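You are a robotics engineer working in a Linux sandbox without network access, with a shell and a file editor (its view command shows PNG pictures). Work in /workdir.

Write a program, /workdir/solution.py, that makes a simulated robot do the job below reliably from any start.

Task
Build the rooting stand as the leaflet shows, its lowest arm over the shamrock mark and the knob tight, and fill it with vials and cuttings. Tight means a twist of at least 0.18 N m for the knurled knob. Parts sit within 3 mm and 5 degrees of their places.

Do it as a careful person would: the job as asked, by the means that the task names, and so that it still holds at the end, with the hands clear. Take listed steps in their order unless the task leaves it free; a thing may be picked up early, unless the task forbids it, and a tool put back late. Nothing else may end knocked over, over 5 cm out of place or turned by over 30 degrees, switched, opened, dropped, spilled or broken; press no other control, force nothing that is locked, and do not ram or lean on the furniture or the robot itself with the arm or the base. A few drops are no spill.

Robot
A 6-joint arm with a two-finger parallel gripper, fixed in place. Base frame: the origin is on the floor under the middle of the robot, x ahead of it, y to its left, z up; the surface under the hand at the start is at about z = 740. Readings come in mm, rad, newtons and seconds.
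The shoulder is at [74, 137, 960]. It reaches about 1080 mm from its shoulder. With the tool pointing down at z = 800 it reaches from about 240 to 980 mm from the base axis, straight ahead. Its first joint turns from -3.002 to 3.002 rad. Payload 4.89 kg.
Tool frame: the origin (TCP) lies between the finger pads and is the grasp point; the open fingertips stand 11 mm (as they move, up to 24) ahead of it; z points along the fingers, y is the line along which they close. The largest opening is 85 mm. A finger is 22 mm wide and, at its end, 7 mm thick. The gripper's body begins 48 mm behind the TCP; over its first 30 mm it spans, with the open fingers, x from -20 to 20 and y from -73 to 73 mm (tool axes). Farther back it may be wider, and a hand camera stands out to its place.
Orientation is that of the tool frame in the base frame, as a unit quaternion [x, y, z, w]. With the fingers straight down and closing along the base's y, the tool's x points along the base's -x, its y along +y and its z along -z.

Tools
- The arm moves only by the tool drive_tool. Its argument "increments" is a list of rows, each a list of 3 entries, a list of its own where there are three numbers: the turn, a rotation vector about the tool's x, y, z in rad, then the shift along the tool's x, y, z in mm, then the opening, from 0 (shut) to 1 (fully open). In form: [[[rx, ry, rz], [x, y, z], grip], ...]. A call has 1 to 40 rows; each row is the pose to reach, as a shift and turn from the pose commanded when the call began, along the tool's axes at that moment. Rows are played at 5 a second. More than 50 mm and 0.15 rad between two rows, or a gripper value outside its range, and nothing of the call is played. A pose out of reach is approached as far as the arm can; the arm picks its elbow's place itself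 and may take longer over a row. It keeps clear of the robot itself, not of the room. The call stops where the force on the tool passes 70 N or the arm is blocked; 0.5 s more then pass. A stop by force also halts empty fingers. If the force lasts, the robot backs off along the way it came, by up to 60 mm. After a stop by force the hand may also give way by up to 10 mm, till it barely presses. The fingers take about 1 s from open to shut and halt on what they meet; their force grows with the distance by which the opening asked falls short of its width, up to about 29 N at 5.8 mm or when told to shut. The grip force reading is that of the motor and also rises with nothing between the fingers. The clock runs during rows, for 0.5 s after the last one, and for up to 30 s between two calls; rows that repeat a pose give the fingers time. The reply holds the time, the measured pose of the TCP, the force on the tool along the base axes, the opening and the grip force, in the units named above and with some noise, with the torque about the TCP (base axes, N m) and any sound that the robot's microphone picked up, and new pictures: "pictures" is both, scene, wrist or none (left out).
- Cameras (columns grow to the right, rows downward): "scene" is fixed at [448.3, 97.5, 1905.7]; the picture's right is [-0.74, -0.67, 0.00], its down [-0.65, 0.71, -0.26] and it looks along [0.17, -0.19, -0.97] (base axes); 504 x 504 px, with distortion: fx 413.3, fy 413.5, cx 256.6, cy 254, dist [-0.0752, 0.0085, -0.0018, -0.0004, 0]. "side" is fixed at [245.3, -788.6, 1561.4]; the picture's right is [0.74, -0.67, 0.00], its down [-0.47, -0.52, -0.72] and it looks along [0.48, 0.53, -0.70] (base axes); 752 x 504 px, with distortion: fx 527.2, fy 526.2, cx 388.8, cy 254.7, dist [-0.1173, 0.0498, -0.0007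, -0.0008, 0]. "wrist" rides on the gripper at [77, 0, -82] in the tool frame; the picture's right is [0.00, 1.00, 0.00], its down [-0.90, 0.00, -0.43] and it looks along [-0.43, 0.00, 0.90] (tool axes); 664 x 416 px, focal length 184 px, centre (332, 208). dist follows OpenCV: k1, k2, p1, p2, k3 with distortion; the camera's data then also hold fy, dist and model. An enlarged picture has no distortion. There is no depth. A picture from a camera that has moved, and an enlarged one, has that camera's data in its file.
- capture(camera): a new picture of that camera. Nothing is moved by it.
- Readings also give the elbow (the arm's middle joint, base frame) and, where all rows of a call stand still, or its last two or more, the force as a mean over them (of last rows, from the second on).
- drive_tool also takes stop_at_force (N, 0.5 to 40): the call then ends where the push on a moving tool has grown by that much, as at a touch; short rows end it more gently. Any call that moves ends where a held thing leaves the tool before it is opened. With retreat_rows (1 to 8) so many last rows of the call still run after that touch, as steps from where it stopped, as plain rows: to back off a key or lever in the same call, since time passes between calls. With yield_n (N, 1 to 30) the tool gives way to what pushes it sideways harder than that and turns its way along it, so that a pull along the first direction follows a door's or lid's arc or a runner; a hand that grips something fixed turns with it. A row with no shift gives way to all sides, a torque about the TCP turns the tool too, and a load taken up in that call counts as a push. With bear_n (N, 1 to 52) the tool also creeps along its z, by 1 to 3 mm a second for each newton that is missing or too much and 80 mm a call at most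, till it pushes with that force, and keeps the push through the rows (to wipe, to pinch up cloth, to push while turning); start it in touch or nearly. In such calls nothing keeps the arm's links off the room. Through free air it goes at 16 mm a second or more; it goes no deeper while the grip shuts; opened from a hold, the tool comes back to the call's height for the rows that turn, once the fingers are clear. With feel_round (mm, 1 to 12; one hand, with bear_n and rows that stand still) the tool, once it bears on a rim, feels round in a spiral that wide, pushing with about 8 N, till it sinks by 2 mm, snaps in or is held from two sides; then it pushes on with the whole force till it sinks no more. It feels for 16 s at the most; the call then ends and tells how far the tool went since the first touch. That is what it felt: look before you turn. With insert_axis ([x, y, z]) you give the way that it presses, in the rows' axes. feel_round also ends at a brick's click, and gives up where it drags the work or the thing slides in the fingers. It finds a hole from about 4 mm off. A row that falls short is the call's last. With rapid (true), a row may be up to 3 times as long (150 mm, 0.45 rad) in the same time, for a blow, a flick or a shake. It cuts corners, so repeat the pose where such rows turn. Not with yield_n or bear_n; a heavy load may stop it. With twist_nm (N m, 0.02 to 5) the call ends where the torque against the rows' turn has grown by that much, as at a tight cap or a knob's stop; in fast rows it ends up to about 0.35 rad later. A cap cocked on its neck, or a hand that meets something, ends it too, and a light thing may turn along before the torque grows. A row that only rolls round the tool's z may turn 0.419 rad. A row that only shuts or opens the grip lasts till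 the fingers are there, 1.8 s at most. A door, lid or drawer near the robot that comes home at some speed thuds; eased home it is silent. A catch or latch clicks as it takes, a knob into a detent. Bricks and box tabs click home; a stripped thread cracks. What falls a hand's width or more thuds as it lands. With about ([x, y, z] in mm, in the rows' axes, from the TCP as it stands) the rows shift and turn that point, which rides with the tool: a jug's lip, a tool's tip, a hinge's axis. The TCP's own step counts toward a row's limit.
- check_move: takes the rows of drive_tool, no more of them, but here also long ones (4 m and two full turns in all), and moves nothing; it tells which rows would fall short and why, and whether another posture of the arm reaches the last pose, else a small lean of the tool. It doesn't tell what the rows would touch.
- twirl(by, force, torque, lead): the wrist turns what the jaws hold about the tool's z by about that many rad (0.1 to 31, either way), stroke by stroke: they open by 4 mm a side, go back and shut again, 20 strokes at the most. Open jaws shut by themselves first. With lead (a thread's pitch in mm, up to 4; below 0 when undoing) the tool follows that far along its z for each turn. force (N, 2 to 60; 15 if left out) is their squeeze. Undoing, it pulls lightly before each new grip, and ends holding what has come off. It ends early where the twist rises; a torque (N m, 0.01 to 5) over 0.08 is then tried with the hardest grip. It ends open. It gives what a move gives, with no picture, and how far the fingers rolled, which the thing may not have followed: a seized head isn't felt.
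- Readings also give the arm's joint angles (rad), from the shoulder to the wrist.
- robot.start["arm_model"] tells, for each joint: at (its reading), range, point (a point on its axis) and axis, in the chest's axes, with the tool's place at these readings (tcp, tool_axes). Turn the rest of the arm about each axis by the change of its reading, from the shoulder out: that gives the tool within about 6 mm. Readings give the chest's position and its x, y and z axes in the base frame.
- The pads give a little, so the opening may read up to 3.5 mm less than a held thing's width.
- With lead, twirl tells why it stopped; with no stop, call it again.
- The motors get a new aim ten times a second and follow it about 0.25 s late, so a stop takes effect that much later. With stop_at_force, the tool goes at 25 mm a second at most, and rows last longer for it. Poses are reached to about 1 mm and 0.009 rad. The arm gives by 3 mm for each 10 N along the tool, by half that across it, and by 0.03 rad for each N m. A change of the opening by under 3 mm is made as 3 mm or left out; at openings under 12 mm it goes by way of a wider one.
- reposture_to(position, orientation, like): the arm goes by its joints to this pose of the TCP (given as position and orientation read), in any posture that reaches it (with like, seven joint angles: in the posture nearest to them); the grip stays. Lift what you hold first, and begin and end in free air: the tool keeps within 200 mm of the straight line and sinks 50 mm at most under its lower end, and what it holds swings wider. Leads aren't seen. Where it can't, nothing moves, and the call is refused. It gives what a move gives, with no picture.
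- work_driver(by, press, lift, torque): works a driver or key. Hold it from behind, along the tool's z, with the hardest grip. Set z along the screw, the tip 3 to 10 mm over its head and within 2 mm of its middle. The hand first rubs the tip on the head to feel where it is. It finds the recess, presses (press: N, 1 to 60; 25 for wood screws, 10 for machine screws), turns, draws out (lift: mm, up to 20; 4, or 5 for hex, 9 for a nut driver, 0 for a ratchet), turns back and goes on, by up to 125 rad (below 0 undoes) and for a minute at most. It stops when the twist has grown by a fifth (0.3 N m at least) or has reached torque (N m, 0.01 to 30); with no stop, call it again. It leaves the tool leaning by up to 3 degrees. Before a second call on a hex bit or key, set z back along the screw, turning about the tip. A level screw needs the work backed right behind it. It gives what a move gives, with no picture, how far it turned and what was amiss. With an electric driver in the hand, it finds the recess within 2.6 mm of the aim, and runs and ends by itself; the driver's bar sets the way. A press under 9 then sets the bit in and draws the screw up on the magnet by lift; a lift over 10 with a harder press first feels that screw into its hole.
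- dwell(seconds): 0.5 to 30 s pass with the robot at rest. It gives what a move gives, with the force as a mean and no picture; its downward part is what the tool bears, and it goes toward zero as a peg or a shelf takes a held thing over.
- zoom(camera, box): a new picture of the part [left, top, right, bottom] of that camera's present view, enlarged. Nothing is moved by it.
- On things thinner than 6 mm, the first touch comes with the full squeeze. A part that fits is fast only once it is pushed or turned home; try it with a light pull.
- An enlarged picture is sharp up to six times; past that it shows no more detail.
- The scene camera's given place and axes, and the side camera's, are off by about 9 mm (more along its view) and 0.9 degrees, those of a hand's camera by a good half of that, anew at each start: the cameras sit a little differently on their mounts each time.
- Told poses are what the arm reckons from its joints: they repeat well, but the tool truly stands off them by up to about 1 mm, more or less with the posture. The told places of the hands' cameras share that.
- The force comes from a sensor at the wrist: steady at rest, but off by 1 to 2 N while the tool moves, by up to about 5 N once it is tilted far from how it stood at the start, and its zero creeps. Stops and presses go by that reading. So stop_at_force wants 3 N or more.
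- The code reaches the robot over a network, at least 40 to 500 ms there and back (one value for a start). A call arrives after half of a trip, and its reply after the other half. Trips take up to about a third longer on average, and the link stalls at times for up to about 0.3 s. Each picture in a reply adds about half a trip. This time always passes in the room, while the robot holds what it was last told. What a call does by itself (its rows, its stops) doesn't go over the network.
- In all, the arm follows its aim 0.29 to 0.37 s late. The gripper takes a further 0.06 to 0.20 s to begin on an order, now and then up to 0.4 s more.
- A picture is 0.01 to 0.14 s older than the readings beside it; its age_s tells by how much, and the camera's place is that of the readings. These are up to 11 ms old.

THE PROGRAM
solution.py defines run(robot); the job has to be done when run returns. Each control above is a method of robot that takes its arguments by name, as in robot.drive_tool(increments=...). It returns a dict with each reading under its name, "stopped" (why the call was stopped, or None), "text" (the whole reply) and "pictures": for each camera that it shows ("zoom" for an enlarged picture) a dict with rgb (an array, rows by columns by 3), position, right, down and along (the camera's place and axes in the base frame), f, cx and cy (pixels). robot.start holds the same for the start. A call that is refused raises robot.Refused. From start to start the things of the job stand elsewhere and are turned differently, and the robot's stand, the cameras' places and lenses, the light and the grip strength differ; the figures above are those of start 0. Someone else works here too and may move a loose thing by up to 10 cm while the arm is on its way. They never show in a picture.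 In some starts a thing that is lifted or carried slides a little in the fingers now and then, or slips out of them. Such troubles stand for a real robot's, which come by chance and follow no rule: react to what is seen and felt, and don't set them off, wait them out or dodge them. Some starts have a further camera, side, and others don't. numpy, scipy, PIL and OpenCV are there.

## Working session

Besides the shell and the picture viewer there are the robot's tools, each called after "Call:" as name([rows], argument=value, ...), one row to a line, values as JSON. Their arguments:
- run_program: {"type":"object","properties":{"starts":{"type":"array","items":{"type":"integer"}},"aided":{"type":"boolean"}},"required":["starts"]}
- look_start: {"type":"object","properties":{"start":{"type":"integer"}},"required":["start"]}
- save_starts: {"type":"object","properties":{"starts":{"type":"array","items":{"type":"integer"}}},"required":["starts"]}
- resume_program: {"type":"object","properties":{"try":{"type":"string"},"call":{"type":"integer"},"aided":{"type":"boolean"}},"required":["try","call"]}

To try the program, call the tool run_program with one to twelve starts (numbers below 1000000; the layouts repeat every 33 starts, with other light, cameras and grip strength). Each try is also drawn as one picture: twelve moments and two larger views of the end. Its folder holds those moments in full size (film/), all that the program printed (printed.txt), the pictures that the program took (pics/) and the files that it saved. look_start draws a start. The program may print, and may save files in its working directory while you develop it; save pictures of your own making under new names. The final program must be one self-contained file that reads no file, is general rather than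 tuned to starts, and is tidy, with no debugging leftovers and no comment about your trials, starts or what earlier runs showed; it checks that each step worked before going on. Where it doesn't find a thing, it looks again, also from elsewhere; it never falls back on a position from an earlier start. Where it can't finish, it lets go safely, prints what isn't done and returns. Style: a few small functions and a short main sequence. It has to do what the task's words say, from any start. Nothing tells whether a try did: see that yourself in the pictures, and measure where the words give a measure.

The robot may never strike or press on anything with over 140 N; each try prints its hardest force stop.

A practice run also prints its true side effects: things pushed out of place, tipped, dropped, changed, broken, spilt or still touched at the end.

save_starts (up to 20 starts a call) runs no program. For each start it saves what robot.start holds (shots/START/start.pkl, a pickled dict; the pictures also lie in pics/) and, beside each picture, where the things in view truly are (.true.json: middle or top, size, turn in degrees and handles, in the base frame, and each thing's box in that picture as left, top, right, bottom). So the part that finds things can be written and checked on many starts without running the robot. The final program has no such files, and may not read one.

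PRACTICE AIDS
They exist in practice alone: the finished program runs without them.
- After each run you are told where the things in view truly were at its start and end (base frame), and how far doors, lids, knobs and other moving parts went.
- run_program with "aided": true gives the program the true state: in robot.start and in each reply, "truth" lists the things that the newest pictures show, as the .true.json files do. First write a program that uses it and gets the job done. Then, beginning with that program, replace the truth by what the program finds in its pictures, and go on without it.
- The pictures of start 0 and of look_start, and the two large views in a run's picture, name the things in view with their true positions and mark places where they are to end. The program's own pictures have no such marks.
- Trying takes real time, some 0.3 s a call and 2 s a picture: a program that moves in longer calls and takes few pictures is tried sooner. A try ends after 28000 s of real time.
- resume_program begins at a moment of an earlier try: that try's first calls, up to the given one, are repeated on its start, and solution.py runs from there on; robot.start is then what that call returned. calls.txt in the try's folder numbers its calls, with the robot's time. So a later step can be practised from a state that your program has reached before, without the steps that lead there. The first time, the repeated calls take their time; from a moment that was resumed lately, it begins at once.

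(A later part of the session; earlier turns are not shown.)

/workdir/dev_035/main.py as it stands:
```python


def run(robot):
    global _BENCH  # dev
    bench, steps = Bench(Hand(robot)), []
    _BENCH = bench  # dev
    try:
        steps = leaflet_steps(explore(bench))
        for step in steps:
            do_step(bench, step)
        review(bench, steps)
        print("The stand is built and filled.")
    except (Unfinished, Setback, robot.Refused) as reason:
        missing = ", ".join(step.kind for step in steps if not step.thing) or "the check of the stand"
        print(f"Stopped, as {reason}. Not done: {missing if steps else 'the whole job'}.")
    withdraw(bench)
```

View /workdir/pics/a.png

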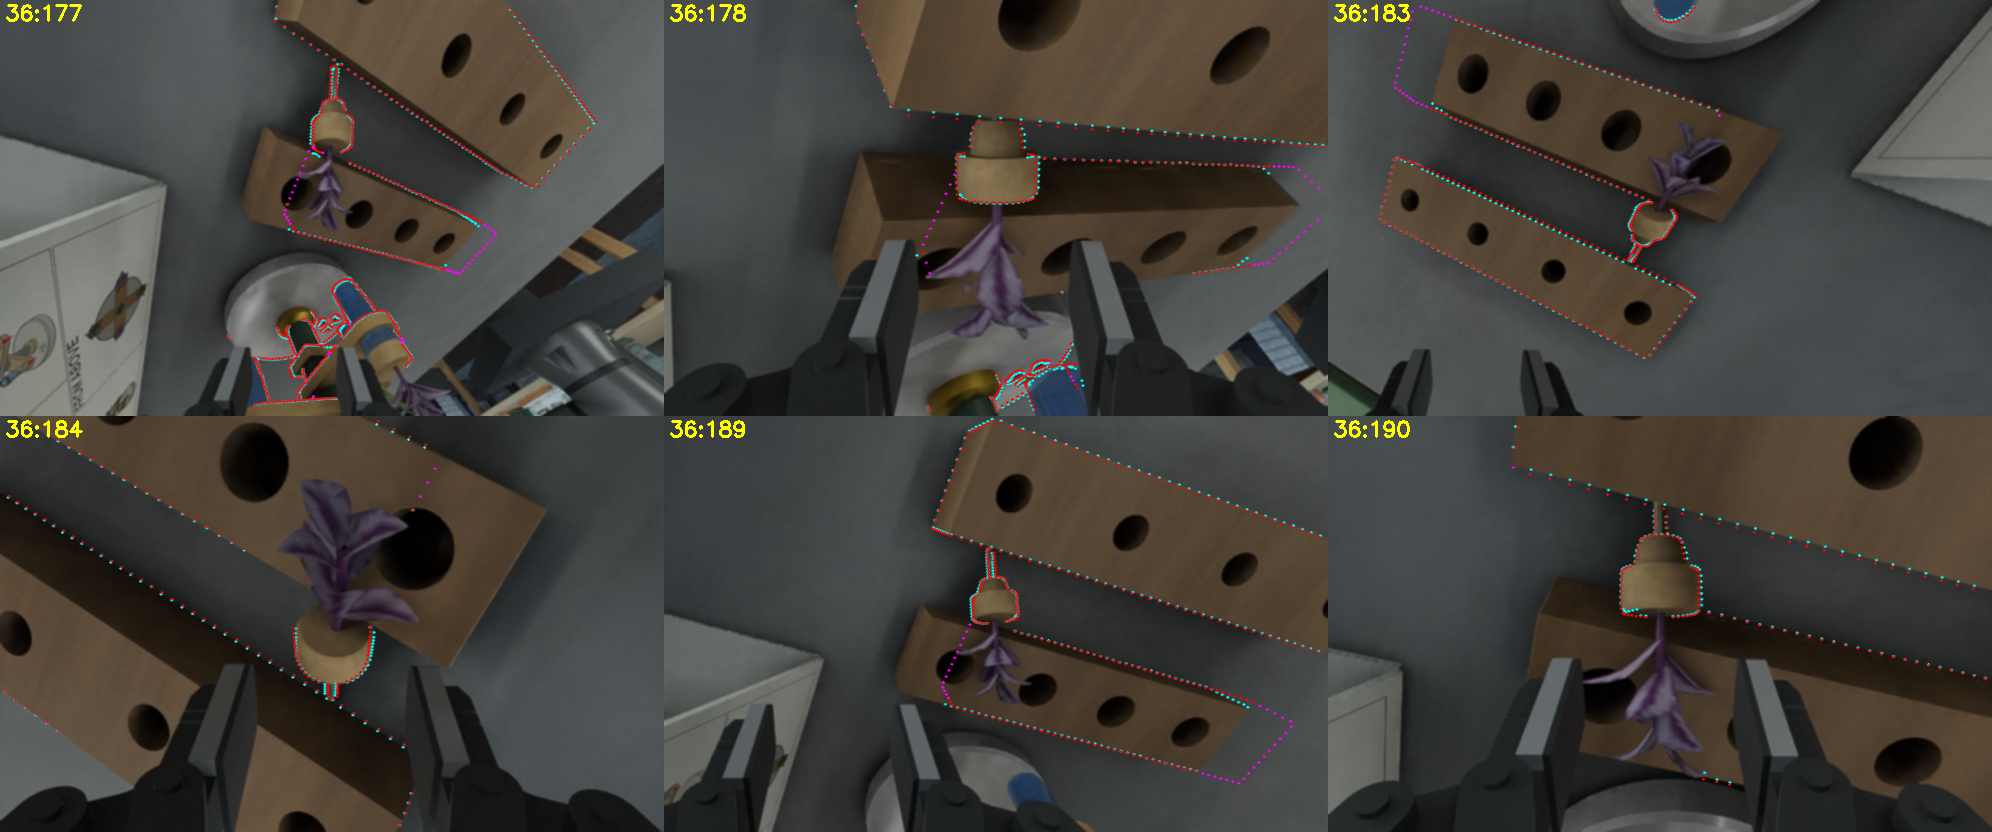

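```bash
cd /workdir && wc -l dev/p*.py dev/main.py && cat mk.sh dev/sub.py && cat dev/p0_dev.py dev/p1_geom.py dev/p2_shapes.py
```

```text
   18 dev/p0_dev.py
  109 dev/p1_geom.py
  126 dev/p2_shapes.py
  231 dev/p3_see.py
  182 dev/p4_find.py
  278 dev/p5_hand.py
  188 dev/p6_bench.py
  135 dev/p7_plan.py
  257 dev/p8_act.py
   51 dev/p9_job.py
   16 dev/main.py
 1591 total
#!/bin/sh
cd /workdir && cat dev/p[0-9]_*.py dev/$1 > solution.py && python3 -m py_compile solution.py && wc -l solution.py
def sub(f,*pairs):
    f='/workdir/dev/'+f; s=open(f).read()
    for a,b in pairs:
        assert s.count(a)==1,(f,a,s.count(a)); s=s.replace(a,b)
    open(f,'w').write(s)
import pickle, time
_LOG = open('trace.txt', 'w'); _KEPT = []; _T0 = time.time()
def _fmt(x):
    import numpy as np
    if isinstance(x, np.ndarray): return str(np.round(x, 2).tolist())
    if isinstance(x, (float, np.floating)): return '%.2f' % x
    if isinstance(x, (list, tuple)): return '[' + ' '.join(map(_fmt, x)) + ']'
    return str(x)
def trace(*a):
    _LOG.write('%4d ' % (time.time() - _T0) + ' '.join(map(_fmt, a)) + '\n'); _LOG.flush()
def keep(picture, hand):
    import cv2
    d = dict(picture); d['rgb'] = cv2.imencode('.png', picture['rgb'])[1]
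    b = globals().get('_BENCH'); n = len(_KEPT); _KEPT.append(0)
    st = None if b is None else dict(level=b.level, stand=[(t.kind, t.pose) for t in b.stand], loose=[(t.kind, t.pose) for t in b.loose], boards=[(t.kind, t.pose) for t in b.boards or ()])
    with open('views.pkl', 'ab') as f:
        pickle.dump(dict(n=n, pic=d, tool=hand.pose, width=hand.width, mount=hand.camera.mount, grey=hand.camera.grey, load=hand.load and (hand.load.kind, hand.load.pose), state=st), f)
    trace('view', n)
import contextlib
import itertools

import cv2
import numpy as np
from scipy import ndimage
from scipy.spatial import ConvexHull, cKDTree
from scipy.spatial.transform import Rotation

# Lengths are in mm, poses are 4 x 4 matrices in the base frame.
UP = np.array([0.0, 0.0, 1.0])


# ---------------------------------------------------------------- geometry

def turn(axis, degrees):
    """Rotation about the x, y or z axis as a pose; degrees may be an array."""
    angle = np.radians(degrees)
    i, j = {"x": (1, 2), "y": (2, 0), "z": (0, 1)}[axis]
    pose = np.zeros(np.shape(angle) + (4, 4)) + np.eye(4)
    pose[..., i, i] = pose[..., j, j] = np.cos(angle)
    pose[..., j, i], pose[..., i, j] = np.sin(angle), -np.sin(angle)
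    return pose


def shift(x=0.0, y=0.0, z=0.0):
    offset = np.stack(np.broadcast_arrays(x, y, z), -1)
    pose = np.zeros(offset.shape[:-1] + (4, 4)) + np.eye(4)
    pose[..., :3, 3] = offset
    return pose


def screw(vector):
    """Pose from a shift and a rotation vector."""
    pose = shift(*vector[:3])
    pose[:3, :3] = Rotation.from_rotvec(vector[3:]).as_matrix()
    return pose


def unscrew(pose):
    return np.r_[pose[:3, 3], Rotation.from_matrix(pose[:3, :3]).as_rotvec()]


def apply(pose, points):
    return points @ np.swapaxes(pose[..., :3, :3], -1, -2) + pose[..., None, :3, 3]


def pointing(heading, tilt):
    """Tool pointing down, then tilted towards its heading; a positive tilt has the camera on top."""
    return turn("z", heading) @ turn("x", 180) @ turn("y", tilt)


def grid(*axes):
    return [a.ravel() for a in np.meshgrid(*axes, indexing="ij")]


def bearing(vector):
    return np.degrees(np.arctan2(vector[1], vector[0]))


inv, norm = np.linalg.inv, np.linalg.norm


# ---------------------------------------------------------------- the arm

class Kinematics:
    """Closed-form model of the arm in its elbow-up, wrist-down posture."""
    UPPER, FORE, SIDE, WRIST, TOOL = 425.0, 392.0, 134.0, 100.0, 242.0
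    MOUNT = turn("x", -90) @ turn("z", 180)
    LEAST_LIFT = ((20, 30, 45, 80, 110, 125), (-45, -20, -13, -9, 0, 12))

    def __init__(self, start):
        model = start["arm_model"]
        self.shoulder = np.add(start["chest position"], model["point"][0])
        self.low, self.high = np.degrees(np.delete(model["range"], 2, 0)).T + [[4], [-4]]
        self.low[[0, 2, 3, 4]], self.high[[0, 2, 4]] = (-104, 14, -38, 14), (120, 150, 143)

    def joints(self, tool):
        """Joint angles in degrees for tool poses; NaN where out of reach or too near the robot's body."""
        wrist = tool[..., :3, 3] - self.TOOL * tool[..., :3, 2] - self.shoulder
        with np.errstate(invalid="ignore"):
            radial = np.sqrt(wrist[..., 0] ** 2 + wrist[..., 1] ** 2 - self.SIDE ** 2)
            pan = np.degrees(np.arctan2(wrist[..., 1], wrist[..., 0]) - np.arctan2(self.SIDE, radial))
            local = turn("z", -pan) @ tool
            pitch = np.arctan2(-local[..., 0, 2], -local[..., 2, 2])
            swing = np.degrees(np.arccos(local[..., 1, 2]))
            out, up = radial - self.WRIST * np.cos(pitch), wrist[..., 2] + self.WRIST * np.sin(pitch)
            elbow = np.arccos((out ** 2 + up ** 2 - self.UPPER ** 2 - self.FORE ** 2) / (2 * self.UPPER * self.FORE))
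            lift = np.arctan2(out, up) - np.arctan2(self.FORE * np.sin(elbow), self.UPPER + self.FORE * np.cos(elbow))
            lift, elbow, pitch = np.degrees([lift, elbow, pitch])
            rest = turn("x", swing) @ turn("y", -pitch) @ local @ self.MOUNT.T
            roll = np.degrees(np.arctan2(rest[..., 0, 2], rest[..., 0, 0]))
            q = np.stack([pan, lift, elbow, lift + elbow - pitch, swing, roll], -1)
            valid = ((q > self.low) & (q < self.high)).all(-1) & (lift > np.interp(pan, *self.LEAST_LIFT))
        valid &= norm(tool[..., :2, 3] - self.shoulder[:2], axis=-1) > 235
        return np.where(valid[..., None], q, np.nan)

    def strain(self, q):
        """A cost that grows as joints near their ends."""
        return (np.clip(1 - np.minimum(q - self.low, self.high - q) / 20, 0, 1) ** 2).sum(-1)

    def frames(self, q):
        """Poses of the forearm's end, the wrist link and the tool."""
        fore = (shift(*self.shoulder) @ turn("z", q[..., 0]) @ turn("y", q[..., 1]) @ shift(z=self.UPPER)
                @ turn("y", q[..., 2]) @ shift(z=self.FORE))
        link = fore @ shift(y=self.SIDE) @ turn("y", -q[..., 3])
        tool = (link @ shift(x=self.WRIST) @ turn("x", -q[..., 4]) @ turn("y", q[..., 5])
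                @ shift(y=self.TOOL) @ self.MOUNT)
        return fore, link, tool


# ---------------------------------------------------------------- the things

def circle(radius, z, x=0.0, first=0, last=360):
    angle = np.radians(np.arange(first, last + 1e-6, 10))
    return np.c_[x + radius * np.cos(angle), radius * np.sin(angle), np.full(len(angle), z)]


def oblong(half_x, half_y, z):
    return np.array([[1, 1, 0], [-1, 1, 0], [-1, -1, 0], [1, -1, 0], [1, 1, 0]]) * [half_x, half_y, 0] + [0.0, 0.0, z]


def lathe(*profile):
    return [circle(radius, z) for radius, z in profile]


def along(loop, spacing):
    """Evenly spaced points on a closed loop, and the loop's direction at each."""
    sides = np.diff(loop, axis=0)
    ends = np.cumsum(norm(sides, axis=1))
    count = int(np.clip(ends[-1] / spacing, 8, 120))
    way = (np.arange(count) + 0.5) * ends[-1] / count
    k = np.searchsorted(ends, way)
    heading = sides[k] / norm(sides[k], axis=1, keepdims=True)
    return loop[k + 1] - heading * (ends[k] - way)[:, None], heading


class Solid:
    """A convex piece of a thing, in one colour; a crisp one has a true outline."""

    def __init__(self, colour, loops, crisp=True):
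        self.colour, self.crisp, self.corners = colour, crisp, np.vstack(loops)
        self.faces = np.unique(ConvexHull(self.corners).equations.round(4), axis=0)
        self.low, self.high = self.corners.min(0), self.corners.max(0)

    def depth(self, points):
        """How far inside the points lie; negative outside."""
        return -(points @ self.faces[:, :3].T + self.faces[:, 3]).max(-1)

    def crossing(self, eye, points, margin):
        """Where the rays from eye enter the solid, 1 being at the points; infinite for a miss."""
        rate = (points - eye) @ self.faces[:, :3].T
        with np.errstate(divide="ignore", invalid="ignore"):
            reach = (margin - self.faces[:, :3] @ eye - self.faces[:, 3]) / rate
        enter, leave = np.where(rate < 0, reach, 0).max(1), np.where(rate >= 0, reach, np.inf).min(1)
        return np.where(enter < leave, enter, np.inf)

    def filling(self, spacing):
        """Points spread through the solid and over its surface."""
        steps = np.maximum(np.ceil((self.high - self.low) / spacing).astype(int), 1) + 1
        points = np.stack(grid(*map(np.linspace, self.low, self.high, steps)), -1)
        points = points[self.depth(points) > -0.7 * spacing]
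        for _ in range(3):
            beyond = points @ self.faces[:, :3].T + self.faces[:, 3]
            points = points - np.maximum(beyond.max(1), 0)[:, None] * self.faces[beyond.argmax(1), :3]
        return points


class Shape:
    """Solids and holes in a thing's own frame: z up, the origin under its middle."""

    def __init__(self, solids, holes=(), spacing=3.0):
        self.solids, self.holes, self.colour = solids, holes, solids[0].colour
        self.cloud = np.vstack([solid.filling(spacing) for solid in solids])
        self.low, self.high = self.cloud.min(0), self.cloud.max(0)
        self.middle, self.radius = (self.low + self.high) / 2, norm(self.high - self.low) / 2


def ring(colour, bore, *profile):
    return Shape([Solid(colour, lathe(*profile))], [lathe((bore, 1), (bore, profile[-1][1] - 1))])


def cutting(colour):
    return Shape([Solid("oak", lathe((13, 0), (13, 13.5))), Solid("oak", lathe((7, -11), (9.2, 0))),
                  Solid("stem", lathe((2, -33), (2, -11))),
                  Solid(colour, lathe((3, 14), (20, 40), (22, 58), (10, 68)), crisp=False)])


def arm_outline(z):
    return np.vstack([circle(17.7, z, 75, -90, 90), oblong(17.5, 17.9, z)[1:3]])


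def shamrock_leaf(direction):
    lobes = [circle(3.8, z, 11.7) + [0, y, 0] for y in (-3.7, 3.7) for z in (26, 26.1)] + [[[2, 0, 26]]]
    return Solid("green", [apply(shift(49) @ turn("z", direction), np.vstack(lobes))])


SHAPES = {
    "foot": Shape([Solid("marble", lathe((75, 0), (75, 23), (72, 26))),
                   Solid("post", [oblong(6, 6, 26), oblong(6, 6, 175.5), oblong(4, 4, 181.5)]),
                   Solid("post", lathe((4, 181.5), (4, 194.5), (3, 195.5))),
                   *map(shamrock_leaf, (68, 180, -68))], spacing=4.0),
    "collar": ring("brass", 9.7, (22, 0), (22, 6.5), (19, 9.5), (15, 11.3), (10, 12)),
    "washer": ring("brass", 9.6, (14.7, 0), (15.7, 1), (15.7, 8), (14.7, 9)),
    "sleeve": ring("green", 9, (13, 0), (14, 1), (14, 39), (13, 40)),
    "spacer": ring("green", 9, (13, 0), (14, 1), (14, 15), (13, 16)),
    "knob": Shape([Solid("green", lathe((15.3, 0), (15.3, 17), (11, 21), (4, 22)))]),
    "arm": Shape([Solid("oak", [arm_outline(0), arm_outline(12)])],
                 [[oblong(6.5, 6.5, 0.5), oblong(6.5, 6.5, 11.5)], [circle(12.7, 0.5, 75), circle(12.7, 11.5, 75)]]),
    "vial": Shape([Solid("blue", lathe((15, 60), (15, 72))), Solid("blue", lathe((10.3, 0), (13, 60)))]),
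    "spider": cutting("leaf"),
    "purple": cutting("purple"),
    "tall rack": Shape([Solid("wood", [oblong(130, 28, 0), oblong(130, 28, 42)])], spacing=5.0),
    "low rack": Shape([Solid("wood", [oblong(117.5, 28, 0), oblong(117.5, 28, 32)])], spacing=5.0),
    "leaflet": Shape([Solid("paper", [apply(turn("y", -30) @ shift(z=148.5) @ turn("y", 90), oblong(148.5, 210, z))
                                      for z in (0, -3)])], spacing=8.0),
}
CUTTINGS = ("spider", "purple")


class Thing:
    def __init__(self, kind, pose):
        self.kind, self.shape, self.pose, self.support = kind, SHAPES[kind], pose, 0.0

    @property
    def middle(self):
        return apply(self.pose, self.shape.middle)[0]

    @property
    def cloud(self):
        return apply(self.pose, self.shape.cloud)

    def depth(self, points):
        """How far inside the thing's main solid the points lie."""
        return self.shape.solids[0].depth(apply(inv(self.pose), points))
```

```bash
cd /workdir && cat dev/p3_see.py dev/p4_find.py
```

```text
# ---------------------------------------------------------------- seeing

# Hue, its tolerance and the least saturation, all measured against the table's grey.
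COLOURS = {"brass": (-78, 13, 0.30), "post": (-62, 34, 0.13), "wood": (-55, 17, 0.16), "oak": (-57, 15, 0.16),
           "green": (-150, 28, 0.13), "blue": (137, 35, 0.13), "leaf": (-110, 25, 0.20), "stem": (-102, 30, 0.14),
           "purple": (48, 42, 0.12)}
# The least lightness of what has no colour.
WHITES = {"table": -0.8, "paper": 0.05, "marble": 0.2}


def ramp(value, middle, width):
    return np.clip((value - middle) / width + 0.5, 0, 1)


def tint(rgb):
    level = np.log(rgb + np.float32(4))
    return np.stack([level[..., 0] - level[..., 1], level[..., 2] - level[..., 1], level[..., 1]], -1)


class Camera:
    """The hand camera's place on the tool, and how it sees the table's grey."""

    def __init__(self):
        self.mount = shift(76.7, 0, -81.6) @ turn("y", -25.5) @ turn("z", 90)
        self.grey = np.array([0.0, 0.0, 4.8])


class View:
    """A picture with the tool's pose and the fingers' opening at that moment."""

    def __init__(self, picture, camera, tool, width):
        self.rgb = cv2.GaussianBlur(picture["rgb"], (0, 0), 0.9)
        self.focal, self.centre = picture["f"], np.array([picture["cx"], picture["cy"]]) - 0.5
        self.camera, self.tool, self.gripper = camera, tool, gripper_solids(width)

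    @property
    def pose(self):
        return self.tool @ self.camera.mount

    def project(self, points):
        """Pixels and depths of points."""
        local = (points - self.pose[:3, 3]) @ self.pose[:3, :3]
        depth = np.maximum(local[..., 2], 1)
        return self.focal * local[..., :2] / depth[..., None] + self.centre, depth

    def shows(self, points):
        """Which points lie in the picture and clear of the gripper."""
        pixels, depth = self.project(points)
        shown = (depth > 20) & ((pixels > 4) & (pixels < np.subtract(self.rgb.shape[1::-1], 5))).all(-1)
        for solid in self.gripper:
            corners = self.project(apply(self.tool, solid.corners))[0]
            sides = ConvexHull(corners).equations
            shown[shown] = (pixels[shown] @ sides[:, :2].T + sides[:, 2]).max(-1) > 0
        return shown

    def sample(self, points):
        pixels = self.project(points)[0].astype(np.float32)
        return cv2.remap(self.rgb, pixels, None, cv2.INTER_LINEAR, borderMode=cv2.BORDER_REPLICATE).astype(np.float32)

    def likeness(self, rgb, colour):
        """From 0 to 1: how well pixels match a named colour."""
        red, blue, light = np.moveaxis(tint(rgb) - self.camera.grey, -1, 0)
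        saturation = np.hypot(red, blue)
        if colour in WHITES:
            return ramp(-saturation, -0.17, 0.1) * ramp(light, WHITES[colour], 0.3)
        hue, tolerance, least = COLOURS[colour]
        off = (np.degrees(np.arctan2(blue, red)) - hue + 180) % 360 - 180
        like = ramp(saturation, least, 0.8 * least) * ramp(-abs(off), -tolerance, 0.6 * tolerance)
        return like * (0.5 + 0.5 * ramp(light / 0.2 - off / 6, -0.5, 1.2)) if colour == "oak" else like


def fingertip(width):
    """How far the fingertips stand ahead of the TCP."""
    return np.sqrt(57.15 ** 2 - (width / 2 - 5.1) ** 2) - 32.6


def gripper_solids(width):
    """The two fingers and the palm."""
    tip = fingertip(width)
    return [Solid("", [oblong(13, 5, tip + 2) + [0, side * (width / 2 + 4.2), 0],
                       oblong(15, 10, tip - 45) + [0, side * (width / 2 + 9.2), 0],
                       oblong(22, 25, -60) + [0, side * (width / 4 + 36), 0]])
            for side in (-1, 1)] + [Solid("", [oblong(22, 45, -46), oblong(30, 45, -80)])]


def contours(shape, eye):
    """Loops that bound a shape seen from eye: each piece's points, outward normals and solid."""
    towards = shape.middle - eye
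    across = np.linalg.svd(towards[None])[2][1:]
    pieces = []
    for solid in shape.solids:
        if solid.crisp:
            rays = solid.corners - eye
            flat = rays @ across.T / np.maximum(rays @ towards, 1)[:, None] * 1e5
            hull = cv2.convexHull(flat.astype(np.float32), returnPoints=False)[:, 0]
            pieces.append((solid.corners[np.r_[hull, hull[0]]], solid, None))
    for near, far in shape.holes:
        pieces += [(near, shape.solids[0], far), (far, shape.solids[0], near)]
    for loop, solid, other in pieces:
        points, heading = along(loop, 2.0)
        normals = np.cross(heading, points - eye)
        normals /= np.maximum(norm(normals, axis=1, keepdims=True), 1e-6)
        outward = np.sign(((points - loop.mean(0)) * normals).sum(1, keepdims=True))
        normals *= outward if other is None else -outward
        keep = abs((heading * (points - eye)).sum(1)) < 0.97 * norm(points - eye, axis=1)
        if solid.colour == "marble":
            keep &= points[:, 2] > 22
        if other is not None:
            through = eye + (points - eye) * (other[0, 2] - eye[2]) / (points[:, 2:] - eye[2])
            keep &= np.array([cv2.pointPolygonTest(other[:, :2].astype(np.float32), p, True) > -0.05
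                              for p in through[:, :2]])
        for piece in shape.solids:
            if piece is not solid:
                alike = piece.colour == solid.colour
                keep &= piece.crossing(eye, points, 0.5 if alike else -0.1) > (1e6 if alike else 1)
        yield points[keep], normals[keep], solid


def unhidden(view, points, others):
    """Which points no other thing hides."""
    eye, clear = view.pose[:3, 3], view.shows(points)
    for other in others:
        rays, towards = points[clear] - eye, other.middle - eye
        near = clear.copy()
        near[clear] = (rays @ towards) ** 2 > (towards @ towards - other.shape.radius ** 2) * (rays ** 2).sum(1)
        if near.any():
            local = apply(inv(other.pose), np.vstack([eye, points[near]]))
            clear[near] = np.min([solid.crossing(local[0], local[1:], 0.7) for solid in other.shape.solids], 0) > 1
    return clear


def find_edges(view, points, normals, colour, reach):
    """How far out along the normals a colour (any, for None) ends, how sure that is, and a pixel's size."""
    pixel = view.project(points)[1] / view.focal
    step = np.maximum(reach / 9, 0.8 * pixel)
    offsets = np.arange(-13, 14) * step[:, None]
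    rgb = view.sample(points[:, None] + offsets[..., None] * normals[:, None])
    slope = norm(rgb[:, 4:-2] - rgb[:, 2:-4], axis=-1)
    gate = np.ones_like(slope)
    if colour:
        like = view.likeness(rgb, colour)
        inside, outside = np.maximum(like[:, :-6], like[:, 1:-5]), np.minimum(like[:, 6:], like[:, 5:-1])
        gate = inside * (1 - (0.85 if colour in ("wood", *WHITES) else 1) * outside)
    window = np.exp(-0.5 * (offsets[:, 3:-3] / np.maximum(reach, 2.5 * pixel)[:, None]) ** 2)
    rows, best = np.arange(len(points)), (np.sqrt(slope) * gate * window)[:, 1:-1].argmax(1) + 1
    before, at, after = (slope[rows, best + k] for k in (-1, 0, 1))
    fraction = np.clip(0.5 * (after - before) / np.maximum(2 * at - before - after, 1e-3), -0.7, 0.7)
    return (best - 10 + fraction) * step, ramp(gate[rows, best], 0.25, 0.5) * ramp(at, 5, 6), pixel


def measure(thing, view, others, reach, coloured=True):
    """The thing's expected outline in a view against the picture: points, normals, offsets, sureness, pixel size."""
    found = [np.zeros((0, 9))]
    if view.project(thing.middle)[1] > 20:
        for points, normals, solid in contours(thing.shape, apply(inv(thing.pose), view.pose[:3, 3])[0]):
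            points, normals = apply(thing.pose, points), normals @ thing.pose[:3, :3].T
            seen = unhidden(view, points, others)
            if seen.any():
                edges = find_edges(view, points[seen], normals[seen], solid.colour if coloured else None, reach)
                found.append(np.column_stack([points[seen], normals[seen], *edges]))
    found = np.vstack(found)
    return found[:, :3], found[:, 3:6], *found[:, 6:].T


def leverage(frame, points, normals):
    """How far small shifts and turns about a frame's axes move points along their normals."""
    normals = normals @ frame[:3, :3]
    return np.c_[normals, np.cross(apply(inv(frame), points), normals)]


def solve(rows, offsets, sure, pixel, reach, slack, moved):
    """Robust least squares for the step that explains the offsets, held back by slack."""
    noise, step = 4 * np.hypot(0.5 * pixel, 0.1), np.zeros(len(slack))
    for scale in (0.7, 0.35, 0.2):
        misfit = (offsets - rows @ step) / np.maximum(scale * reach, 0.35 * noise)
        weighted = rows.T * sure / (1 + misfit ** 2) ** 2 / noise ** 2
        step = np.linalg.solve(weighted @ rows + np.diag(slack ** -2), weighted @ offsets - moved / slack ** 2)
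    return step


def agreement(offsets, sure, pixel):
    return (sure * np.exp(-0.5 * (offsets / np.hypot(pixel, 0.5)) ** 2)).sum() / max(len(sure), 25)


def in_place(thing, view, others):
    """Whether a view shows a thing just where it is thought to be, by its colour or, in glare, by its outline."""
    others = [other for other in others if other is not thing]
    return (agreement(*measure(thing, view, others, 1.5)[2:]) > 0.3
            or agreement(*measure(thing, view, others, 4, coloured=False)[2:]) > 0.42)


def fit(thing, views, slack, others=(), reaches=(8, 4, 2, 1), riders=(), held=False):
    """Moves a thing, and what rides on it, until the outlines match the views; the match is its support.

    slack tells how freely it may shift (mm) and turn (degrees) about its middle, along the base's axes.
    For a held thing these are the tool's axes, and its pose is the one in the last view.
    """
    slack, moved, group = np.r_[slack[:3], np.radians(slack[3:])], np.zeros(6), (thing, *riders)
    for reach in (*reaches, reaches[-1]):
        frame, found = shift(*thing.middle), []
        if held:
            frame[:3, :3] = views[-1].tool[:3, :3]
        for view, part in itertools.product(views, group):
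            carry = view.tool @ inv(views[-1].tool) if held else np.eye(4)
            screens = [other for other in dict.fromkeys((*others, *group)) if other is not part]
            points, normals, *edges = measure(Thing(part.kind, carry @ part.pose), view, screens, reach)
            found.append(np.column_stack([leverage(carry @ frame, points, normals), *edges]))
        found = np.vstack(found)
        step = solve(found[:, :6], *found[:, 6:].T, reach, slack, moved)
        moved += step
        for part in group:
            part.pose = frame @ screw(step) @ inv(frame) @ part.pose
    thing.support = agreement(*found[:, 6:].T)
    return thing


def calibrate(camera, foot, views):
    """Finds the camera's true place on the tool together with the foot's pose."""
    slack, moved = np.r_[[8] * 3, [0.02] * 3, 30, 30, 3, 1e-4, 1e-4, 0.5], np.zeros(12)
    for reach in (16, 12, 8, 5, 3, 2, 1, 1):
        found = []
        for view in views:
            points, normals, *edges = measure(foot, view, (), reach)
            found.append(np.column_stack([-leverage(view.pose, points, normals),
                                          leverage(foot.pose, points, normals), *edges]))
        found = np.vstack(found)
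        step = solve(found[:, :12], *found[:, 12:].T, reach, slack, moved)
        camera.mount, foot.pose, moved = camera.mount @ screw(step[:6]), foot.pose @ screw(step[6:]), moved + step
    foot.support = agreement(*found[:, 12:].T)


# ---------------------------------------------------------------- finding things

# The ways in which each kind can rest on a table, as tilts of its axis.
RESTS = {"foot": (0,), "tall rack": (0,), "low rack": (0,), "arm": (0,), "collar": (0, 180), "washer": (0,), "sleeve": (0, 90),
         "spacer": (0, 90), "knob": (0, 90, 180), "vial": (0, 87)}
ON_TABLE, FREE = (15, 15, 0.3, 0.3, 0.3, 15), (8, 8, 8, 15, 15, 15)
CELL = 3.0


def vote(views, points, colour, screens=()):
    """The share of the views that show a colour at the points."""
    total, count = np.zeros((2, *points.shape[:-1]), np.float32)
    for view in views:
        shown = unhidden(view, points, screens)
        if shown.any():
            total[shown] += view.likeness(view.sample(points)[shown], colour)
            count += shown
    return total / np.maximum(count, min(2, len(views)))


class Patch:
    """A square of the table's plane as some views show it."""

    def __init__(self, views, centre, radius, level, screens=()):
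        steps = np.arange(-radius, radius, CELL)
        self.views, self.level, self.screens = views, level, screens
        self.points = np.stack(np.broadcast_arrays(centre[0] + steps, centre[1] + steps[:, None], level), -1)
        self.grey = vote(views, self.points, "table", screens)
        self.table = ndimage.uniform_filter(self.grey, int(150 / CELL)) > 0.2

    def votes(self, colour, height):
        return vote(self.views, self.points + height * UP, colour, self.screens)

    def peaks(self, answers, least):
        """Places on the table where a stack of answers peaks, each with the layer that peaks there."""
        best = answers.max(0) * self.table
        tops = np.argwhere((best == ndimage.maximum_filter(best, int(33 / CELL))) & (best > least))
        return [(self.points[i, j], answers[:, i, j].argmax()) for i, j in tops[np.argsort(-best[tuple(tops.T)])[:10]]]


def stencil(points):
    """A filter that answers to a patch with this outline."""
    half = int(abs(points[:, :2]).max() / CELL) + 4
    patch = np.zeros((2 * half + 1,) * 2, np.uint8)
    cv2.fillConvexPoly(patch, cv2.convexHull(np.round(points[:, :2] / CELL + half).astype(np.int32)), 1)
    border = cv2.dilate(patch, np.ones((5, 5), np.uint8)) - patch
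    return patch / patch.sum() - border / border.sum()


def resting(kind, tilt):
    """The pose of a thing that rests at a tilt with its middle over the origin; leaves give way."""
    shape = SHAPES[kind]
    pose = turn("y", tilt) @ shift(*-shape.middle)
    return shift(z=-min(apply(pose, solid.corners)[:, 2].min() for solid in shape.solids if solid.crisp)) @ pose


def guess_resting(kind, patch):
    """Rough poses for things of a kind that rest on the table."""
    shape = SHAPES[kind]
    for tilt in RESTS[kind]:
        rest = resting(kind, tilt)
        body = apply(rest, shape.solids[0].corners if tilt % 180 == 0 else shape.cloud)
        votes = patch.votes(shape.colour, 0.8 * body[:, 2].max())
        yaws = range(0, 180, 10) if shape.high[0] > 80 or tilt % 180 else [0]
        answers = np.array([cv2.filter2D(votes, -1, stencil(apply(turn("z", yaw), body))) for yaw in yaws])
        for place, k in patch.peaks(answers, 0.3):
            for spin in (0, 180) if kind == "arm" or (tilt % 180 and kind in ("vial", "knob")) else (0,):
                yield Thing(kind, shift(*place) @ turn("z", yaws[k] + spin) @ rest)


def guess_cuttings(kind, patch):
    """Rough poses for cuttings in any position: leaves first, then the cork and stem that go with them."""
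    colour, heights, views = SHAPES[kind].solids[-1].colour, range(12, 110, 16), patch.views
    votes = np.array([patch.votes(colour, height) ** 2 for height in heights])
    answers = ndimage.gaussian_filter(votes, (0, 2, 2)) - ndimage.gaussian_filter(votes, (0, 8, 8))
    yaw, tilt = np.array([(yaw, tilt) for tilt in range(0, 121, 8)
                          for yaw in np.linspace(0, 360, 1 + int(45 * np.sin(np.radians(tilt))), endpoint=False)]).T
    turns = turn("z", yaw) @ turn("y", tilt)
    cork = np.vstack([circle(9, -3)[:-1:6], circle(9, 3)[3::6], np.outer([-12, 0], UP)])
    stem, leaves = np.outer(np.arange(-36, -19, 4), UP), np.outer(np.arange(18, 50, 4), UP)
    for place, k in patch.peaks(answers, 0.12):
        poses = np.vstack([shift(*place + heights[k] * UP) @ turns @ shift(z=-way) for way in (24, 32, 40, 48)])
        poses = poses[poses[:, 2, 3] > patch.level + 8]
        for _ in range(2):
            corks = vote(views, apply(poses, cork), "oak", patch.screens).mean(1)
            scores = (corks ** 2 + 0.4 * vote(views, apply(poses, stem), "stem", patch.screens).mean(1)
                      + 0.4 * vote(views, apply(poses, leaves), colour, patch.screens).mean(1))
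            best = poses[scores.argmax()]
            near = turns[turns[:, :3, 2] @ best[:3, 2] > 0.9]
            poses = np.vstack([shift(*best[:3, 3] + offset) @ near for offset in itertools.product((-4, 0, 4), repeat=3)])
        yield Thing(kind, best @ shift(z=-7))


def landmarks(views):
    """Places of the features that two views have in common."""
    sift, marks, found = cv2.SIFT_create(1500, contrastThreshold=0.02), [], [np.zeros((0, 3))]
    for view in views:
        keys, codes = sift.detectAndCompute(cv2.cvtColor(view.rgb, cv2.COLOR_RGB2GRAY), None)
        if len(keys) > 2:
            rays = np.insert((cv2.KeyPoint_convert(keys) - view.centre) / view.focal, 2, 1, axis=1)
            marks.append((view.pose[:3, 3], rays @ view.pose[:3, :3].T / norm(rays, axis=1, keepdims=True), codes))
    for (eye, rays, codes), (other_eye, other_rays, other_codes) in itertools.combinations(marks, 2):
        pairs = [(a.queryIdx, a.trainIdx) for a, b in cv2.BFMatcher().knnMatch(codes, other_codes, 2)
                 if a.distance < 0.8 * b.distance]
        first, second = np.array(pairs, int).reshape(-1, 2).T
        across, between = np.cross(rays[first], other_rays[second]), other_eye - eye
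        sine = norm(across, axis=1) + 1e-9
        way = (np.cross(between, other_rays[second]) * across).sum(1) / sine ** 2
        meet = (sine > 0.15) & (abs(across @ between) < 2 * sine) & (way > 100)
        found.append((eye + rays[first] * way[:, None])[meet])
    return np.vstack(found)


def find_leaflet(views, level):
    """The leaning board that carries most of the features above the table, or None."""
    points, best = landmarks(views) - level * UP, np.zeros((0, 3))
    points = points[(points[:, 2] > 30) & (points[:, 2] < 260)]
    for yaw in range(360):
        lean = turn("z", yaw) @ turn("y", -30)
        local = points @ lean[:3, :3]
        for axis, extent in ((0, 8), (1, 390)) if len(local) else ():
            local = local[np.argsort(local[:, axis])]
            ends = np.searchsorted(local[:, axis], local[:, axis] + extent)
            first = (ends - np.arange(len(ends))).argmax()
            local = local[first:ends[first]]
        if len(local) > len(best):
            best, facing = local, yaw
    if len(best) < 20:
        return None
    place = shift(np.median(best[:, 0]) / np.cos(np.radians(30)), np.percentile(best[:, 1], (1, 99)).mean(), level)
    return fit(Thing("leaflet", turn("z", facing) @ place), views, (2, 30, 0.3, 0.3, 0.3, 1), reaches=(30, 20, 10))


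def find_foot(patch, stand=()):
    """The foot's best match on a patch; stand is the foot as last seen, with the parts on it."""
    marks = [("green", [solid.corners.mean(0) for solid in SHAPES["foot"].solids[-3:]])]
    marks += [("oak", apply(inv(stand[0].pose) @ part.pose, np.outer((30, 40, 50), (1, 0, 0)) + 12 * UP))
              for part in stand if part.kind == "arm"]
    feet = []
    for foot in (*guess_resting("foot", patch), *(Thing("foot", last.pose) for last in stand[:1])):
        poses = foot.pose @ turn("z", np.arange(0, 360, 3))
        scores = sum(vote(patch.views, apply(poses, np.array(points)), colour).mean(1) for colour, points in marks)
        foot.pose = poses[scores.argmax()]
        riders = [Thing(part.kind, foot.pose @ inv(stand[0].pose) @ part.pose) for part in stand[1:]]
        feet.append(fit(foot, patch.views, ON_TABLE, patch.screens, (12, 8, 4, 2, 1), riders))
    return max(feet, key=lambda foot: foot.support, default=None)


def settle(thing, views, others, level, reaches):
    """Fits a loose thing. A cutting leans, and its plug lies on the table unless it is clearly propped up."""
    slack = ON_TABLE if thing.kind in RESTS else FREE
    height = apply(thing.pose, thing.shape.solids[0].corners)[:, 2].min() - level
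    if thing.kind in CUTTINGS and height < 5:
        thing.pose, slack = shift(z=0.5 - height) @ thing.pose, (8, 8, 0.5, 8, 8, 15)
    return fit(thing, views, slack, others, reaches)


def clash(thing, other):
    """Whether two things would take up the same room."""
    if norm(thing.middle - other.middle) > thing.shape.radius + other.shape.radius:
        return False
    for first, second in ((thing, other), (other, thing)):
        corners = first.shape.solids[0].corners
        if (second.depth(apply(first.pose, (corners + corners.mean(0)) / 2)) > 0.5).mean() > 0.15:
            return True
    return False


def detect(kinds, patch, known):
    """The things of these kinds on a patch that are not known yet, the best matches first."""
    guesses = []
    for kind in kinds:
        for thing in (guess_resting if kind in RESTS else guess_cuttings)(kind, patch):
            if not any(clash(thing, other) for other in known):
                guesses.append(fit(thing, patch.views, ON_TABLE if kind in RESTS else FREE, known, (10, 5, 2, 1)))
    found = []
    for thing in sorted(guesses, key=lambda guess: 0.12 * (guess.pose[2, 2] < -0.9) - guess.support):
        if thing.support > 0.45 and not any(clash(thing, other) for other in (*known, *found)):
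            found.append(settle(thing, patch.views, known, patch.level, (2, 1)))
    return found
```

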